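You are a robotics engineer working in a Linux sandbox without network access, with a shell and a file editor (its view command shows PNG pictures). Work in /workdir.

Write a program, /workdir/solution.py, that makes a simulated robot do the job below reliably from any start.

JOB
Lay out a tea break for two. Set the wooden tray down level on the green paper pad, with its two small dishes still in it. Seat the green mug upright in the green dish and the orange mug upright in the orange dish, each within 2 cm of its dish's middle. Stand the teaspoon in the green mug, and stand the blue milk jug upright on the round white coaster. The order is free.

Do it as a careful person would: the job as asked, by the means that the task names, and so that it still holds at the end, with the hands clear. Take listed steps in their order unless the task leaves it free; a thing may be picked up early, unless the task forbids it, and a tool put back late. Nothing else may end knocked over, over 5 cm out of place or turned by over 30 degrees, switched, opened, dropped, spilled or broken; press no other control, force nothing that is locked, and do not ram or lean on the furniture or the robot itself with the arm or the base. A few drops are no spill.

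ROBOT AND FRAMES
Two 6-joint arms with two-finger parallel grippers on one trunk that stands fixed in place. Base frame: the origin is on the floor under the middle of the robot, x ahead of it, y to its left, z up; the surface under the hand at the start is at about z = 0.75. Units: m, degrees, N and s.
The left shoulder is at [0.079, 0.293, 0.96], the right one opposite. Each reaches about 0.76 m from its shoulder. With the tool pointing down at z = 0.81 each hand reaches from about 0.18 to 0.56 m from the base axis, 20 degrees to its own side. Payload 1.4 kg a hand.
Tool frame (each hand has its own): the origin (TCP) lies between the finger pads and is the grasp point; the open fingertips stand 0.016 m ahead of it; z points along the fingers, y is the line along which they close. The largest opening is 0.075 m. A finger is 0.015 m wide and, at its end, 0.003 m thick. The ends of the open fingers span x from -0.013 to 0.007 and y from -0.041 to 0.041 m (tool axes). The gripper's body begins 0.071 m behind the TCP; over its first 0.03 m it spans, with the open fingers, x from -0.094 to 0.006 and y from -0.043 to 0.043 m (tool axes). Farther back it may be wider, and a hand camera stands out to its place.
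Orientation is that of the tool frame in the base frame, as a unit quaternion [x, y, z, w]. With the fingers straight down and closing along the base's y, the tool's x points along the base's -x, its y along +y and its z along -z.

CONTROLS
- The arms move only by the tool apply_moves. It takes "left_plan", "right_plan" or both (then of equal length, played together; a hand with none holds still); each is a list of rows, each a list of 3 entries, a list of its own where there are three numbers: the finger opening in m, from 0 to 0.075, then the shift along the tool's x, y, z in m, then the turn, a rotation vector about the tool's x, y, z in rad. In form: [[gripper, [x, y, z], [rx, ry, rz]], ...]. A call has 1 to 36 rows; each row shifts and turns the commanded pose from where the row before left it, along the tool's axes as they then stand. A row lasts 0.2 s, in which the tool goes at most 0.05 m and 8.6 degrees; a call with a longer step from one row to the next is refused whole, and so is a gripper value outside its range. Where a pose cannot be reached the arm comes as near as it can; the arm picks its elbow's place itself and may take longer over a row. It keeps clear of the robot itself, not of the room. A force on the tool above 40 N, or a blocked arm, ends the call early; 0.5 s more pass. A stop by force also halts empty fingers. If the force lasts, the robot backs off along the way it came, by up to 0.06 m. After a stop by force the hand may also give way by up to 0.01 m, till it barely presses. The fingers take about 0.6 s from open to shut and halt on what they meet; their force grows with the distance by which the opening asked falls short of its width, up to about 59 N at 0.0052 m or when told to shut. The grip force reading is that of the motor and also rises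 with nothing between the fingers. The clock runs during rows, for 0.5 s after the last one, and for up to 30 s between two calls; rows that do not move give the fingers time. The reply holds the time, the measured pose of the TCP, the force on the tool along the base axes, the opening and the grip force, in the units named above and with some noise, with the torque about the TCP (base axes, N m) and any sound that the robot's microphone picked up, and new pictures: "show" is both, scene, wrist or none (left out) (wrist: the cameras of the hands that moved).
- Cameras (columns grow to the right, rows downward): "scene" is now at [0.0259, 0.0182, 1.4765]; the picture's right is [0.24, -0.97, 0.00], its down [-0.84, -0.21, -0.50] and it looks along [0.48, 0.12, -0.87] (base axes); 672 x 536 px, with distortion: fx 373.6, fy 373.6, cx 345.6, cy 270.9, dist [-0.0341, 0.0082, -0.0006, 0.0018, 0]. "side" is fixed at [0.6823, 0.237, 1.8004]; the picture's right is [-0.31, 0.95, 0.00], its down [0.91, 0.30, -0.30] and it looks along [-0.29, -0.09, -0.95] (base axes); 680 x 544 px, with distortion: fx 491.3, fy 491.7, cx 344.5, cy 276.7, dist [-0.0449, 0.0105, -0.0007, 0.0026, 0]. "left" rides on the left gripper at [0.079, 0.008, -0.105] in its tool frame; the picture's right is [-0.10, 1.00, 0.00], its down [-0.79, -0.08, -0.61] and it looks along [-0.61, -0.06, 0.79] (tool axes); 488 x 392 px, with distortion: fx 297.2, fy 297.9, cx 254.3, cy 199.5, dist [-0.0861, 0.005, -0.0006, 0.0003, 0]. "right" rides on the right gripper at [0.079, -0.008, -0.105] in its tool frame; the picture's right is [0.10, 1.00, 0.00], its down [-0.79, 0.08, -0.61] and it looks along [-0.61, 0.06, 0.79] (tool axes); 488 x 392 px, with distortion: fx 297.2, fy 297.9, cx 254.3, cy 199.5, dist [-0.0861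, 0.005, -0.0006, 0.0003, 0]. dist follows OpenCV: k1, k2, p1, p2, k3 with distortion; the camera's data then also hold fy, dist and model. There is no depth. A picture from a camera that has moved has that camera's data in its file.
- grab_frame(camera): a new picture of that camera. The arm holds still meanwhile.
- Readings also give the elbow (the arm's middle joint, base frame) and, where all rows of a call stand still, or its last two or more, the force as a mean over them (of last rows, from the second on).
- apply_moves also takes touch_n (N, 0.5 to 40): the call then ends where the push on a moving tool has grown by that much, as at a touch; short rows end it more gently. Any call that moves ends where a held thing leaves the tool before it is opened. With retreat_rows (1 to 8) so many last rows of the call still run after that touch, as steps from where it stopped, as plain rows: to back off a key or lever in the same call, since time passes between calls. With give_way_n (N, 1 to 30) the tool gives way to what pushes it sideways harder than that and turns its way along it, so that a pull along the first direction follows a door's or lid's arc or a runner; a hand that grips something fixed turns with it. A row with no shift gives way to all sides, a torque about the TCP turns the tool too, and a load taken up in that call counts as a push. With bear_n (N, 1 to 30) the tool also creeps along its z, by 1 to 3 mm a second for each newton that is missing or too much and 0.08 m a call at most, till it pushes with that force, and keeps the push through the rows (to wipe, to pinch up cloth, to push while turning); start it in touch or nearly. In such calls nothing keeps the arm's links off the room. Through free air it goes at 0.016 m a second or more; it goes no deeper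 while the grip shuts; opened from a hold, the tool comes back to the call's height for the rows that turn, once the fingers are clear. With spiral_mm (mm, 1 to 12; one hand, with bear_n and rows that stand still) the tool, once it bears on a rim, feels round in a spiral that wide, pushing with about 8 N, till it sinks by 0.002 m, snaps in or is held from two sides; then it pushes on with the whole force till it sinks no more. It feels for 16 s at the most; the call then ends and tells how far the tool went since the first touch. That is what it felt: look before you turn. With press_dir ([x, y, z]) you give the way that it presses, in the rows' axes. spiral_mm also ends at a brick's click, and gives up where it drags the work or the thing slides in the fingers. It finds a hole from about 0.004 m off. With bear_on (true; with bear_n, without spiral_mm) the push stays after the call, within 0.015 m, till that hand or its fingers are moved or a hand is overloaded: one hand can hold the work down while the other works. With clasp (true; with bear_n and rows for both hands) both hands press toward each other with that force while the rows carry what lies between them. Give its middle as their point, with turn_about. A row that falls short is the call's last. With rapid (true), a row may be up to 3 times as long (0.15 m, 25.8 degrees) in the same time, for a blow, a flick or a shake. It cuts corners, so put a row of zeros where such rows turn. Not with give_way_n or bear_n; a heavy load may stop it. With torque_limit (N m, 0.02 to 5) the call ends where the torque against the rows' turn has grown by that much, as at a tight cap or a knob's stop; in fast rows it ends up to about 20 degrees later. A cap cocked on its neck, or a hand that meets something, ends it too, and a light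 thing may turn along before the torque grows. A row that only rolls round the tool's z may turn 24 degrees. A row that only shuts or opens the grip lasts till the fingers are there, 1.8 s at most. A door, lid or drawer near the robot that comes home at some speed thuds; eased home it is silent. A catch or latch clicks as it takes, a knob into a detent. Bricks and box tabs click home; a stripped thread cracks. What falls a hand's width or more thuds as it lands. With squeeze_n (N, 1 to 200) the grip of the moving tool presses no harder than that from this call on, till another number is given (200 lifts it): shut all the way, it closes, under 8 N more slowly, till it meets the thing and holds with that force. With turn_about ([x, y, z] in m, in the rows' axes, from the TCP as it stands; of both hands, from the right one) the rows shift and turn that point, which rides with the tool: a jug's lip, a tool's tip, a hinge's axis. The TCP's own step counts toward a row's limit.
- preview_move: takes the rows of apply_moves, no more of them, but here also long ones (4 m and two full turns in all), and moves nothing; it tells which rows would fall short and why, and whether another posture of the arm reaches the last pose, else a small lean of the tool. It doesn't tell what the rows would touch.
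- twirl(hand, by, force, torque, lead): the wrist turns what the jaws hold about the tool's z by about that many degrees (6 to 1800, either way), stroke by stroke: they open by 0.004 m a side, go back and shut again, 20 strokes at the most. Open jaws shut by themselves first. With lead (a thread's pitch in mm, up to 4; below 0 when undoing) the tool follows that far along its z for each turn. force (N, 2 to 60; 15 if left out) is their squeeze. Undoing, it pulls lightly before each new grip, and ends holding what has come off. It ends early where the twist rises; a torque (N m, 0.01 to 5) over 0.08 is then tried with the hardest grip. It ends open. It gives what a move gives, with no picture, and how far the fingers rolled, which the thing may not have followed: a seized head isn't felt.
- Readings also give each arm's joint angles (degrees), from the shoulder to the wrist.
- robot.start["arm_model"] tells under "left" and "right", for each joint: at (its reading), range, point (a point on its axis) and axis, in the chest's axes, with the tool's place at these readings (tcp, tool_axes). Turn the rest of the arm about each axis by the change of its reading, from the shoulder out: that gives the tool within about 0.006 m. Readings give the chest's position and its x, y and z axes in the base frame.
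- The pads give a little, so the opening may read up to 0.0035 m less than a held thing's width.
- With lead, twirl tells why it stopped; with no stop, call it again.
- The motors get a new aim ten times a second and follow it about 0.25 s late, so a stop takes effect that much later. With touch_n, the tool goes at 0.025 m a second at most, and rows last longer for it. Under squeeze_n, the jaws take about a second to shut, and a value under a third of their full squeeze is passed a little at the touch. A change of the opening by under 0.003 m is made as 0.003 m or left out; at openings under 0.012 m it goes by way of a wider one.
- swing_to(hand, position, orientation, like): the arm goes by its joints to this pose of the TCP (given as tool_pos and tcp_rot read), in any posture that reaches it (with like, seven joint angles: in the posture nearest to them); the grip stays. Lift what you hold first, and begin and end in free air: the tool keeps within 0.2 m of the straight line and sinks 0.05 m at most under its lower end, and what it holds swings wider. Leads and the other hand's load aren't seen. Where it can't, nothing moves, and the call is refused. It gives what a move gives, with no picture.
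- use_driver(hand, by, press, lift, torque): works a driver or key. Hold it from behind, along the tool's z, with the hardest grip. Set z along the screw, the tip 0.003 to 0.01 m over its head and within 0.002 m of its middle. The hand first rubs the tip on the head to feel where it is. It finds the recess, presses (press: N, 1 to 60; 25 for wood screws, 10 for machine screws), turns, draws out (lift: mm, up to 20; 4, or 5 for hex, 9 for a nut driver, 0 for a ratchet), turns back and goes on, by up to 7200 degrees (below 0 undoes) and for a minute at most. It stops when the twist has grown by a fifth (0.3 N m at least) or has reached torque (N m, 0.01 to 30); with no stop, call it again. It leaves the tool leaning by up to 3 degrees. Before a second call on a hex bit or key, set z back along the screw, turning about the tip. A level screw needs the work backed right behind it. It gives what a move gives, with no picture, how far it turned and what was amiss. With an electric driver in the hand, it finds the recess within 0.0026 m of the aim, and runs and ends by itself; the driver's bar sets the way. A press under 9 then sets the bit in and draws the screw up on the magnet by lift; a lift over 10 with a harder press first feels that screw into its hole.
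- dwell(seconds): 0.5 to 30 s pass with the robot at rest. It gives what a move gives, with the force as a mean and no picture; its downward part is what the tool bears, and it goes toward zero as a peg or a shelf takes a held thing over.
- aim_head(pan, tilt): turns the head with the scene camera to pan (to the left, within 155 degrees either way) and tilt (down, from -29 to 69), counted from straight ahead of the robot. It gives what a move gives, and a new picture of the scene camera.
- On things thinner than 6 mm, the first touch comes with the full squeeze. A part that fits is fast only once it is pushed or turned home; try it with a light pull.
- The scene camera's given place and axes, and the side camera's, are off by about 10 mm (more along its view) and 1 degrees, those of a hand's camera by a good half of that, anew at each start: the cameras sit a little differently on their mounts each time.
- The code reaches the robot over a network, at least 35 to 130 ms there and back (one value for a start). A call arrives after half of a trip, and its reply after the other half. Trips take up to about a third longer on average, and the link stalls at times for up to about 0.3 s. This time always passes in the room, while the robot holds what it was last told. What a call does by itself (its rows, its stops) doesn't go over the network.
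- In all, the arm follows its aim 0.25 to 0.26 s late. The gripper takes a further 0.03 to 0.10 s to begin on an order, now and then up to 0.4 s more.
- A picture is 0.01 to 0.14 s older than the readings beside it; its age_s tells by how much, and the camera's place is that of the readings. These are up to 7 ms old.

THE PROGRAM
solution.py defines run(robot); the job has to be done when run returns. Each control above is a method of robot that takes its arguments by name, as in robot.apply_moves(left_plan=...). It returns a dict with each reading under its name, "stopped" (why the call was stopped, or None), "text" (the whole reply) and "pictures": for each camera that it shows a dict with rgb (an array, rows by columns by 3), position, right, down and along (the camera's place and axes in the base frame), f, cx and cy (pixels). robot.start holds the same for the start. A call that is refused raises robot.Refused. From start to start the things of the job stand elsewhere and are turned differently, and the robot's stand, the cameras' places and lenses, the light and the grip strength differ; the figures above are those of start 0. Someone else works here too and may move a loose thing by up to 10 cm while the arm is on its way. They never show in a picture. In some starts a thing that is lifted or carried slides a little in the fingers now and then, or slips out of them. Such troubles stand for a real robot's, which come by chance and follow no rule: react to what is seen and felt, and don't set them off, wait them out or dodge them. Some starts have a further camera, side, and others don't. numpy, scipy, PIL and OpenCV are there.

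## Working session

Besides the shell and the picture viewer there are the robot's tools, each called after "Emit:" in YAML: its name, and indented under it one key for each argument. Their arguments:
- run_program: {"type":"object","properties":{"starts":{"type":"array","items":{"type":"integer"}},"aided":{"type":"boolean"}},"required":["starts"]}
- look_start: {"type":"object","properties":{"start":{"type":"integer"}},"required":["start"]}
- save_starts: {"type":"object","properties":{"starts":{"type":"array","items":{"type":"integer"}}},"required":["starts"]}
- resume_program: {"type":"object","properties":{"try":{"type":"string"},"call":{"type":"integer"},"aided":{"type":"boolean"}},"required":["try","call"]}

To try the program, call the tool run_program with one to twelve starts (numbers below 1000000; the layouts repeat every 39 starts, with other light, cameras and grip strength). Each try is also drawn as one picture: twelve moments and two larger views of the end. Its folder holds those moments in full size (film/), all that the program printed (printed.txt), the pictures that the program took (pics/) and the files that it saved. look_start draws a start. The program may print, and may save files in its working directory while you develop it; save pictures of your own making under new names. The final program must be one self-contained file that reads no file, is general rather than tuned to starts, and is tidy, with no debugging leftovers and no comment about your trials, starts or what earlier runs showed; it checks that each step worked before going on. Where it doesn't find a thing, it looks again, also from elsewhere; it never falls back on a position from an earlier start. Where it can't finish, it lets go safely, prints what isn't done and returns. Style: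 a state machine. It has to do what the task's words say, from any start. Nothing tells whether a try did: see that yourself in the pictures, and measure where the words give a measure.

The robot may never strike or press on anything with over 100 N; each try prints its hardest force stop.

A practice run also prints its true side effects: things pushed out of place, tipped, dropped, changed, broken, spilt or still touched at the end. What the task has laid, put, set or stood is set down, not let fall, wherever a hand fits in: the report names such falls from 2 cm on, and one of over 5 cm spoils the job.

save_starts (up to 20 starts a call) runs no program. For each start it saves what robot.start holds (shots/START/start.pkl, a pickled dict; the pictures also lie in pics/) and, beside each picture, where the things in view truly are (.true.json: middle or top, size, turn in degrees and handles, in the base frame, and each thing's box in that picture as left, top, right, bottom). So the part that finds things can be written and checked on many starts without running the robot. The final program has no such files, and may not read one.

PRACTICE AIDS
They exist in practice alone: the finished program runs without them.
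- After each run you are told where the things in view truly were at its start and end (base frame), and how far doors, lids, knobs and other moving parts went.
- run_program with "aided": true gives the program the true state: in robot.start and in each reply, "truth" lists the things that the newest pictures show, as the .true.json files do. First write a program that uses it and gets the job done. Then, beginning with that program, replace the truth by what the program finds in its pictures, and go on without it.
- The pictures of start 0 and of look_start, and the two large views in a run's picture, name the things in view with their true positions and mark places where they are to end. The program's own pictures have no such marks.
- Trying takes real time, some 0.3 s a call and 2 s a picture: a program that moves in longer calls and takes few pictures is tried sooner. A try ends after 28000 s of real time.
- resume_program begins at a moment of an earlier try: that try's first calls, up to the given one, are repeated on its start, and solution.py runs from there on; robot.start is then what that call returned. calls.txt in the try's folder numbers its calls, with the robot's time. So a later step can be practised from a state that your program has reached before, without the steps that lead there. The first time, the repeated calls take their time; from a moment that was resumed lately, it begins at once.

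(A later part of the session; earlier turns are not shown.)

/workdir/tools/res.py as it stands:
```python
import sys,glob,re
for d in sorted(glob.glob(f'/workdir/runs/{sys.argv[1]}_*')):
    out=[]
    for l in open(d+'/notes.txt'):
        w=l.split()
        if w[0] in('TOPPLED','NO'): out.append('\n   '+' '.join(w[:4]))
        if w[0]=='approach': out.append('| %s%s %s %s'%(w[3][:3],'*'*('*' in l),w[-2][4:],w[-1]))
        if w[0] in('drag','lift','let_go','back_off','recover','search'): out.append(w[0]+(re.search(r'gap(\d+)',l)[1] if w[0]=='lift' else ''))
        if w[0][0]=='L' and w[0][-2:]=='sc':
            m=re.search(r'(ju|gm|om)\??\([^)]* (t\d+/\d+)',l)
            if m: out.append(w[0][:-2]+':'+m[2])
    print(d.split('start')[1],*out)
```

```bash
cd /workdir && ls && cat tools/build.sh && wc -l prog/*.py && awk 'length>120' prog/*.py | head; ls runs | tail -15
```

```text
out
pics
prog
runs
shots
solution.py
src
start0
tools
#!/bin/bash
cd /workdir; python3 - "$@" <<'P'
import sys,glob
s='\n\n'.join(open(f).read().strip('\n')+'\n' for f in sorted(glob.glob('prog/*.py')))
if sys.argv[1:2]==['dev']: s+=open('src/devlog.py').read()
for x in sys.argv[2:]: s+='\n'+open(f'src/{x}.py').read()
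open('solution.py','w').write(s); compile(s,'s','exec'); print(len(s.splitlines()),'lines')
P
   193 prog/a_geometry.py
   198 prog/b_things.py
   781 prog/c_scene.py
   499 prog/d_planner.py
   106 prog/e_arm.py
   334 prog/f_job.py
  2111 total
043_start1132
043_start1133
043_start1134
044_start1124
044_start1135
044_start1136
044_start1137
044_start1138
044_start1139
044_start1140
044_start1141
044_start1142
044_start1143
044_start1144
044_start1145
```

```bash
cd /workdir && OMP_NUM_THREADS=1 python3 tools/res.py 044 2>&1 | tail -60
```

```text
1124 | tra 5.6 tilt20 lift5 let_go | gre 0.2 tilt0 lift8 let_go | ora 0.2 tilt0 lift7 let_go | jug 0.3 tilt45 lift61 let_go | spo 0.9 tilt30 lift8 let_go
1135 | tra 1.3 tilt10 lift5 let_go | gre 0.6 tilt20 back_off | gre 0.6 tilt20 lift6 let_go | ora 0.2 tilt0 lift7 let_go | jug 0.6 tilt55 lift60 let_go | spo 1.0 tilt29 lift7 let_go
1136 | ora* 0.8 tilt0 lift8 let_go | tra 4.7 tilt40 lift5 let_go | gre 0.3 tilt0 lift8 let_go | ora 0.4 tilt9 lift6 let_go | jug 0.8 tilt70 lift60 let_go | spo* 1.8 tilt39 lift7 let_go | spo 0.5 tilt10 lift8 let_go
1137 | tra 1.6 tilt20 lift5 let_go | gre 0.2 tilt0 lift8 let_go | ora 0.3 tilt9 lift6 let_go | jug 0.5 tilt65 lift60 let_go | spo* 1.3 tilt29 lift6 let_go | spo 0.6 tilt0 lift8 let_go
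1138 | tra 4.6 tilt40 lift5 let_go | gre 0.3 tilt10 lift7 let_go | ora 0.4 tilt10 lift6 let_go | jug 1.6 tilt70 lift60 let_go | spo* 1.7 tilt39 lift7 let_go | spo 0.5 tilt10 lift8 let_go
1139 | tra 1.5 tilt20 lift5 let_go | gre 0.2 tilt0 lift7 let_go | ora 0.3 tilt9 lift6 let_go | jug 0.2 tilt55 lift60 let_go | spo* 1.9 tilt29 lift2 let_go | spo 0.5 tilt9 lift7 let_go
1140 | tra 2.3 tilt15 lift5 let_go | gre 0.7 tilt20 lift6 let_go | ora 0.2 tilt0 lift8 let_go | jug 1.8 tilt74 lift60 let_go | spo 0.7 tilt20 back_off | spo 1.1 tilt9 lift7 let_go
1141 | tra 4.9 tilt40 lift5 let_go | gre 0.3 tilt10 lift6 let_go | ora 0.2 tilt10 lift6 let_go | jug 0.2 tilt50 lift61 let_go | spo 0.8 tilt29 lift8 let_go
1142 search | tra 2.3 tilt0 lift5 let_go | gre 0.1 tilt0 lift7 let_go | ora 0.2 tilt0 lift7 let_go | jug 0.3 tilt50 lift61 let_go | spo* 2.9 tilt40 lift5 let_go | spo 0.5 tilt0 back_off | spo 1.0 tilt29 lift7 let_go | spo 1.0 tilt29 lift7 let_go
1143 | tra 1.2 tilt19 lift5 let_go | gre 0.3 tilt10 lift7 let_go | ora 0.2 tilt0 lift8 let_go | jug 0.2 tilt45 lift61 let_go | spo* 2.6 tilt11 lift6 let_go | spo 0.8 tilt29 lift7 let_go | spo 0.7 tilt29 lift2 let_go | spo 0.7 tilt30 lift7 let_go | spo 0.7 tilt29 lift2 let_go | spo 0.8 tilt29 lift8 recover back_off | spo 1.0 tilt20 lift7 let_go
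1144 | tra 2.8 tilt40 lift5 let_go | gre 0.3 tilt10 lift6 let_go | ora 0.3 tilt9 lift6 let_go | jug 0.2 tilt49 lift61 let_go | spo* 2.7 tilt39 lift2 let_go | spo 0.5 tilt10 lift7 let_go
1145 | tra 7.5 tilt30 lift5 let_go | gre 0.2 tilt0 lift8 let_go | ora 0.3 tilt10 lift6 let_go | jug 1.0 tilt60 lift60 let_go | spo 0.9 tilt29 lift8 let_go
```

```bash
cd /workdir && cat prog/f_job.py
```

```text
# ---------------------------------------------------------------- the job

TRIES_PER_THING, MOST_SEARCHES, MOST_DETOURS, MOST_STOPS = 20, 2, 3, 20
HEAD_TILT = 55


class TeaBreak:
    """The state machine. Each state is a method that returns the next one, or None at the end.

    begin -> survey -> choose -> approach -> grasp -> lift -> carry -> set_down -> let_go -> survey ... -> finish
    A hand's first task begins with calibrate, and what goes into the tray passes through bring_near before carry.
    A thing that is not seen leads to search, a failed check to back_off, and a stopped move to recover.
    A thing that no hand can take where it lies goes from approach to drag.
    """

    def __init__(self, robot):
        self.robot = robot
        self.scene = Scene(robot.start)
        self.planner = Planner(self.scene)
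        self.arms = {side: Arm(robot, self.scene, side) for side in SIDES}
        self.pan = robot.start["head pan, tilt"][0]
        self.plan, self.seen_from_hand = None, False
        self.tries, self.vain_searches, self.stops = Counter(), Counter(), 0
        self.hindrance = {}   # what keeps a thing from its place
        self.calibrated = set()

    # ---- helpers

    @property
    def arm(self):
        return self.arms[self.plan.side]

    @property
    def into_mug(self):
        return self.plan.name == "spoon" and self.plan.final

    @property
    def arrival_height(self):
        return MUG_HEIGHT + 0.015 if self.into_mug else GRIPS[self.plan.name].lift

    def look(self, camera, wanted=()):
        return self.scene.observe(self.robot.grab_frame(camera=camera)["pictures"][camera], camera, wanted)

    def look_ahead(self, pan):
        reply = self.robot.aim_head(pan=pan, tilt=HEAD_TILT)
        self.scene.read(reply)
        return self.scene.observe(reply["pictures"]["scene"], "scene", SHAPES)

    def travel(self, arm, target, pace=FAST, carried=None):
        arm.trim = np.zeros(6)
        arm.follow(self.planner.route(arm.side, arm.pose, target, arm.gap if carried else arm.opening, carried), pace)

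    def park(self):
        for arm in self.arms.values():
            parked = tool_pose(arm.side, PARKED[arm.side])
            if distance(arm.pose, parked) > 0.04:
                self.travel(arm, parked)

    def in_place(self, name):
        if {name, SUPPORTS[name]} & self.scene.missing:
            return False
        if name == "spoon":
            return self.scene.spoon_in_mug()
        pose = self.scene.pose(name)
        x, y = (np.linalg.inv(self.scene.pose(SUPPORTS[name])) @ pose)[:2, 3]
        if name == "tray":
            return abs(x) < 0.025 and abs(y) < 0.045 and tilt_of(pose) < 4
        return np.hypot(x, y) < (0.015 if name in DISHES else 0.024) and tilt_of(pose) < 7

    def is_held(self):
        least, most = GRIPS[self.plan.name].holding
        return least < self.arm.gap < most

    def has_rolled(self):
        return self.plan.name == "spoon" and self.arm.gap < SPOON_EDGEWISE

    def has_slid(self):
        return distance(np.linalg.inv(self.scene.in_hand(self.plan.name)), self.plan.hold) > 0.011

    def grasp_pose(self):
        return self.scene.pose(self.plan.name) @ self.plan.grasp

    def still_fits(self, planned, must_show=True):
        """Looks from the hand, and tells whether the thing stands as the plan assumed."""
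        name, side = self.plan.name, self.plan.side
        self.seen_from_hand |= name in self.look(side, [name] if must_show else [])
        step = step_between(planned, self.scene.pose(name))
        unmoved = np.linalg.norm(step[:3]) < 0.04 and np.degrees(abs(step[3:])).max() < 15
        return name not in self.scene.missing and unmoved and joint_room(joints_for(side, self.grasp_pose())) > -3

    def follow_support(self, camera):
        """Looks, and keeps the goal with what the thing is to stand on. Tells whether that was still in its place."""
        plan, support = self.plan, SUPPORTS[self.plan.name]
        inside_mug = self.into_mug and (self.scene.pose("spoon") - plan.anchor)[2, 3] < MUG_HEIGHT
        self.look(camera, [support] if plan.final and not inside_mug else [])
        if not plan.final:
            return True
        moved = (self.scene.pose(support) - plan.anchor)[:2, 3]
        plan.goal, plan.anchor = shift(*moved) @ plan.goal, self.scene.pose(support)
        return np.hypot(*moved) < 0.03

    def release_pose(self, height=0.0):
        return shift(z=height) @ self.plan.goal @ np.linalg.inv(self.scene.in_hand(self.plan.name))

    def line_up(self, height, tolerance):
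        """Brings the held thing to a height above its goal. Tells whether the goal stayed in its place meanwhile."""
        for _ in range(3):
            target = self.release_pose(height)
            self.arm.go(target)
            if not self.follow_support(self.plan.side):
                return False
            self.arm.make_up_for(target)
            if distance(self.arm.pose, self.release_pose(height)) < tolerance:
                break
        return True

    # ---- states

    def begin(self):
        """A first look, past the arms. It only serves to move them aside; all things are then sought anew."""
        self.look("scene", SHAPES)
        self.scene.missing = set(SHAPES)
        return self.survey

    def survey(self):
        """Looks the table over with the arms out of the way."""
        self.park()
        self.look_ahead(self.pan)
        return self.choose

    def choose(self):
        """Plans the move of the first thing that is not in its place."""
        for name in SUPPORTS:
            if self.in_place(name):
                continue
            lost = self.scene.missing & {name, SUPPORTS[name]}
            if self.tries[name] >= TRIES_PER_THING:
                self.hindrance[name] = "it did not come to rest there"
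            elif any(self.vain_searches[thing] >= MOST_SEARCHES for thing in lost):
                self.hindrance[name] = "not found: " + ", ".join(sorted(lost))
            elif lost or self.scene.missing - set(self.vain_searches):
                return self.search
            else:
                self.plan = self.planner.plan(name)
                if self.plan:
                    self.tries[name] += 1
                    return self.approach if self.plan.side in self.calibrated else self.calibrate
                self.hindrance[name] = "no hand can take it there"
        return self.finish

    def search(self):
        """Looks for missing things with the other cameras and from other places."""
        if "side" in self.robot.start["pictures"]:
            self.look("side", self.scene.missing)
        for side, lookout in LOOKOUTS:
            if self.scene.missing:
                self.travel(self.arms[side], lookout)
                self.look(side, self.scene.missing)
            if self.scene.missing:
                self.look_ahead(self.pan + (25 if side == "left" else -25))
        self.park()
        if self.scene.missing:
            self.look_ahead(self.pan)
        self.vain_searches.update(self.scene.missing)
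        self.scene.unsteady |= self.scene.missing & set(VESSELS)
        return self.choose

    def calibrate(self):
        """Shows a hand's camera the tray and what is near it, which brings out the errors of that arm's joints."""
        arm = self.arm
        self.calibrated.add(arm.side)
        if "tray" in self.scene.known():
            self.travel(arm, viewpoint(arm.side, self.scene.pose("tray")))
            self.look(arm.side)
        return self.approach

    def approach(self):
        """Brings the hand near in two stages and looks after each, since the thing may have been moved."""
        arm, planned = self.arm, self.scene.pose(self.plan.name)
        arm.opening, self.seen_from_hand = self.plan.opening, False
        self.travel(arm, standoff(arm.side, self.grasp_pose()))
        if not self.still_fits(planned):
            return self.back_off
        for _ in range(3):
            near = standoff(arm.side, self.grasp_pose(), 0.035, 0.005)
            arm.go(near)
            arm.make_up_for(near)
            if not self.still_fits(planned):
                return self.back_off
            off = distance(arm.pose, standoff(arm.side, self.grasp_pose(), 0.035, 0.005))
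            if off < 0.004:
                break
        if not self.seen_from_hand or off > 0.015:
            return self.back_off
        return self.drag if self.plan.drags else self.grasp

    def drag(self):
        """Presses the shut fingertips on the thing, and draws it along the table."""
        arm, start = self.arm, self.grasp_pose()
        arm.set_fingers(0, GRIPS["spoon"].squeeze)
        arm.go(shift(z=0.015) @ start)
        arm.settle(shift(z=0.015) @ start)
        for pose in (start, self.plan.goal @ self.plan.grasp):
            arm.go(shift(z=-0.015) @ pose, GENTLE)
        arm.relax()
        arm.go(shift(z=0.04) @ arm.pose)
        self.scene.move(self.plan.name, self.plan.goal)
        self.scene.missing.add(self.plan.name)
        return self.survey

    def grasp(self):
        """Slides the fingers over the thing, and shuts them once they are seen to be in place."""
        plan, arm, planned = self.plan, self.arm, self.scene.pose(self.plan.name)
        must_show = plan.name != "spoon"   # from so low down, its steel may look just like the table
        for _ in range(3):
            target = self.grasp_pose()
            arm.go(target)
            if not self.still_fits(planned, must_show) or distance(arm.pose, target) > 0.015:
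                return self.back_off
            if distance(arm.pose, self.grasp_pose()) < 0.003:
                break
            arm.make_up_for(target)
        if plan.name == "spoon":
            arm.go(shift(z=-0.012) @ arm.pose, GENTLE)
        arm.set_fingers(0, GRIPS[plan.name].squeeze, rows=8)
        if not self.is_held():
            return self.back_off
        plan.origin = self.scene.pose(plan.name)
        self.scene.attach(plan.name, arm.side, np.linalg.inv(plan.hold))
        return self.lift

    def lift(self):
        """Raises the thing a little, and puts it back if it does not stay fast between the fingers."""
        plan, arm = self.plan, self.arm
        arm.load, arm.trim = (SHAPES[plan.name].weight, self.scene.centre_in_hand(plan.name)), np.zeros(6)
        raised = tool_pose(arm.side, reaching(arm.side, shift(z=GRIPS[plan.name].lift) @ arm.pose, BENT))
        arm.go(raised)
        arm.settle(raised, 0.006)
        self.look(arm.side)
        if not self.is_held():
            return self.recover
        if self.has_slid() and tilt_of(plan.origin) < 4:
            self.plan = plan.undone()
            return self.set_down
        return self.bring_near if plan.final and plan.name in (*DISHES, "spoon") else self.carry

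    def bring_near(self):
        """Takes the thing to beside the tray. It only goes on from there if the grip is still sound."""
        plan, arm = self.plan, self.arm
        halt = self.planner.halt(arm.side, plan.name, self.release_pose(self.arrival_height))
        if halt is not None and not self.has_rolled():
            self.travel(arm, halt, STEADY, plan.name)
            self.look(arm.side)
        if not self.is_held():
            return self.recover
        if self.has_rolled() or self.has_slid() and tilt_of(plan.origin) < 4:
            self.plan = self.planner.new_goal(plan, False)
        return self.carry

    def carry(self):
        """Takes the thing to above its goal, and checks the grip and the goal there."""
        plan, arm, height = self.plan, self.arm, self.arrival_height
        self.travel(arm, self.release_pose(height), SLOW if plan.name == "tray" else STEADY, plan.name)
        arm.make_up_for(self.release_pose(height))
        unmoved = all([self.follow_support(camera) for camera in ("scene", arm.side)])
        if not self.is_held():
            return self.recover
        in_reach = joint_room(joints_for(arm.side, self.release_pose())) > -4
        if not plan.final or unmoved and in_reach and self.line_up(height, 0.008):
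            return self.set_down
        self.plan = self.planner.new_goal(plan, plan.detours < MOST_DETOURS)
        return self.carry

    def set_down(self):
        """Lines the thing up just above its goal, then lowers it until it stands."""
        arm = self.arm
        if not self.line_up(0.012, 0.003):
            self.plan = self.planner.new_goal(self.plan, self.plan.detours < MOST_DETOURS)
            return self.carry
        for depth in (0.0,) if self.into_mug else (0.004, 0.011):
            arm.go(self.release_pose(-depth), GENTLE)
            if (arm.pose - self.release_pose())[2, 3] < 0.002:
                break
        return self.let_go

    def let_go(self):
        plan, arm, scene = self.plan, self.arm, self.scene
        arm.relax()
        if self.into_mug:
            scene.lose("spoon")
        else:
            scene.detach(plan.name, plan.goal[2, 3])
        arm.set_fingers(min(arm.gap + 0.02, OPEN))
        arm.go(standoff(arm.side, arm.pose, 0.07, 0.02))
        vessel = {plan.name} & set(VESSELS)
        self.look(arm.side, vessel)
        scene.unsteady |= scene.missing & vessel
        return self.survey

    def back_off(self):
        """Draws the empty hand clear, to start again from a new look."""
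        arm = self.arm
        self.planner.failed.append(self.plan)
        arm.relax()
        arm.set_fingers(self.plan.opening)
        arm.go(standoff(arm.side, arm.pose, 0.04, 0.04))
        return self.survey

    def recover(self):
        """After a stop: carries on with what is still held, or looks for what has slipped out."""
        self.stops += 1
        if self.plan is None or self.stops > MOST_STOPS + 2:
            return self.survey if self.stops <= MOST_STOPS else self.finish
        if self.scene.held(self.plan.name):
            if self.is_held():
                return self.carry if self.stops <= MOST_STOPS else self.let_go
            self.scene.lose(self.plan.name)
        return self.back_off

    def finish(self):
        for name, support in SUPPORTS.items():
            if not self.in_place(name):
                why = self.hindrance.get(name, "the arms were stopped too often")
                print(f"Not done: the {name} is not in its place at the {support} ({why}).")


def run(robot):
    job = TeaBreak(robot)
    state = job.begin
    while state:
        try:
            state = state()
        except (Stopped, robot.Refused):
            state = job.recover
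```

```bash
cd /workdir && cat runs/044_start1143/notes.txt | cut -c1-220 | tail -120
```

```text
approach c108 t238 spoon* r [ 251 -518 1019] gap27.7 cost2.6 tilt11
  L48ri 
  L49ri 
grasp c114 t256 spoon* r [ 587 -457  809] gap33.8 off[  2   0 -41   0   0   0]
  L50ri 
  L51ri 
  L52ri 
lift c122 t270 spoon* r [ 592 -437  762] gap6.1 off[  0   1   0   3   2 -15]
  L53ri 
carry c124 t272 spoon* r [ 591 -437  797] gap6.1
  L54sc 
  L55ri 
set_down c127 t276 spoon* r [ 498 -426  807] gap6.1
  L56ri 
let_go c130 t281 spoon* r [ 499 -428  764] gap6.1 off[ 1  1 -5]
  L57ri 
survey c134 t287 
  L58sc 
approach c136 t292 spoon r [ 252 -519 1023] gap26.0 cost0.8 tilt29
  L59ri 
  L60ri 
grasp c140 t300 spoon r [ 503 -367  800] gap34.0 off[ -1   1 -40   0   0   0]
  L61ri 
lift c144 t309 spoon r [ 503 -387  764] gap7.8 off[ 1  0  0  0 -5  0]
  L62ri 
bring_near c146 t311 spoon r [ 500 -385  800] gap2.1
carry c146 t311 spoon* r [ 500 -385  800] gap2.1
  L63sc 
  L64ri 
set_down c149 t320 spoon* r [ 407 -540  807] gap2.1
  L65ri 
let_go c153 t328 spoon* r [ 415 -544  768] gap2.1 off[ 7 -2  4]
  L66ri 
survey c157 t334 
  L67sc 
approach c159 t340 spoon r [ 249 -519 1018] gap22.0 cost0.7 tilt29
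  L68ri 
  L69ri 
grasp c163 t351 spoon r [ 401 -548  803] gap34.0 off[ -4   1 -39   0   0   0]
  L70ri 
lift c167 t360 spoon r [ 420 -545  767] gap2.1 off[ 1  0  0  0 -5  0]
  L71ri 
bring_near c169 t363 spoon r [ 419 -543  803] gap2.1
carry c169 t363 spoon* r [ 419 -543  803] gap2.1
  L72sc 
  L73ri 
set_down c172 t366 spoon* r [ 408 -541  807] gap2.1
  L74ri 
let_go c175 t372 spoon* r [ 408 -541  769] gap2.1 off[-1  2  2]
  L75ri 
survey c179 t378 
  L76sc 
approach c181 t384 spoon r [ 248 -519 1020] gap22.0 cost0.7 tilt30
  L77ri 
  L78ri 
  L79ri 
grasp c187 t395 spoon r [ 393 -547  803] gap34.0 off[ -5   1 -39   0   0   0]
  L80ri 
  L81ri 
  L82ri 
lift c195 t409 spoon r [ 409 -541  766] gap7.8 off[ 1  0  0  0 -5  0]
  L83ri 
bring_near c197 t412 spoon r [ 408 -539  803] gap1.9
carry c197 t412 spoon* r [ 408 -539  803] gap1.9
  L84sc 
  L85ri 
set_down c200 t416 spoon* r [ 408 -541  807] gap1.9
  L86ri 
let_go c204 t423 spoon* r [ 413 -544  769] gap1.9 off[ 5 -2  4]
  L87ri 
survey c208 t430 
  L88sc 
approach c210 t436 spoon r [ 250 -519 1018] gap21.9 cost0.7 tilt29
  L89ri 
  L90ri 
grasp c214 t446 spoon r [ 402 -549  803] gap33.8 off[ -4   3 -39   0   1   0]
  L91ri 
lift c218 t455 spoon r [ 420 -549  767] gap2.3 off[ 1  0  0  0 -5  0]
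  L92ri 
bring_near c220 t458 spoon r [ 417 -548  804] gap2.1
carry c220 t458 spoon* r [ 417 -548  804] gap2.1
  L93sc 
  L94ri 
set_down c223 t462 spoon* r [ 408 -541  806] gap2.1
  L95ri 
let_go c226 t468 spoon* r [ 408 -542  768] gap2.1 off[-1  1  1]
  L96ri 
survey c230 t474 
  L97sc 
approach c232 t480 spoon r [ 250 -519 1018] gap22.0 cost0.8 tilt29
  L98ri 
  L99ri 
grasp c236 t490 spoon r [ 394 -545  802] gap34.0 off[ -3   3 -38   0   0   0]
  L100ri 
lift c240 t500 spoon r [ 408 -537  767] gap8.0 off[ 1  0  0  0 -5  0]
   STOPPED 241 stopped in row 6 (right hand): the held thing left the tool; the comma
recover c241 t502 spoon r [ 406 -535  790] gap0.0
back_off c241 t502 spoon r [ 406 -535  790] gap0.0 off[-12   0 -19  -1   0   0]
survey c244 t508 
  L101sc 
approach c246 t513 spoon r [ 249 -519 1020] gap34.0 cost1.0 tilt20
  L102ri 
  L103ri 
grasp c250 t524 spoon r [ 401 -530  807] gap34.0 off[  4  -1 -40   0   0   1]
  L104ri 
lift c254 t534 spoon r [ 409 -525  767] gap7.2 off[-1  0  0  0  5  0]
  L105ri 
bring_near c256 t536 spoon r [ 410 -523  804] gap7.2
  L106ri 
carry c259 t550 spoon r [ 564 -216  906] gap7.2
  L107sc 
  L108ri 
  L109ri 
set_down c264 t557 spoon r [ 336 -132 1019] gap7.2
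  L110ri 
let_go c267 t564 spoon r [ 337 -133  910] gap7.2 off[ 0  0 -1]
  L111ri MISSING ['spoon']
survey c271 t570 
  L112sc MISSING []
finish c273 t577 
```

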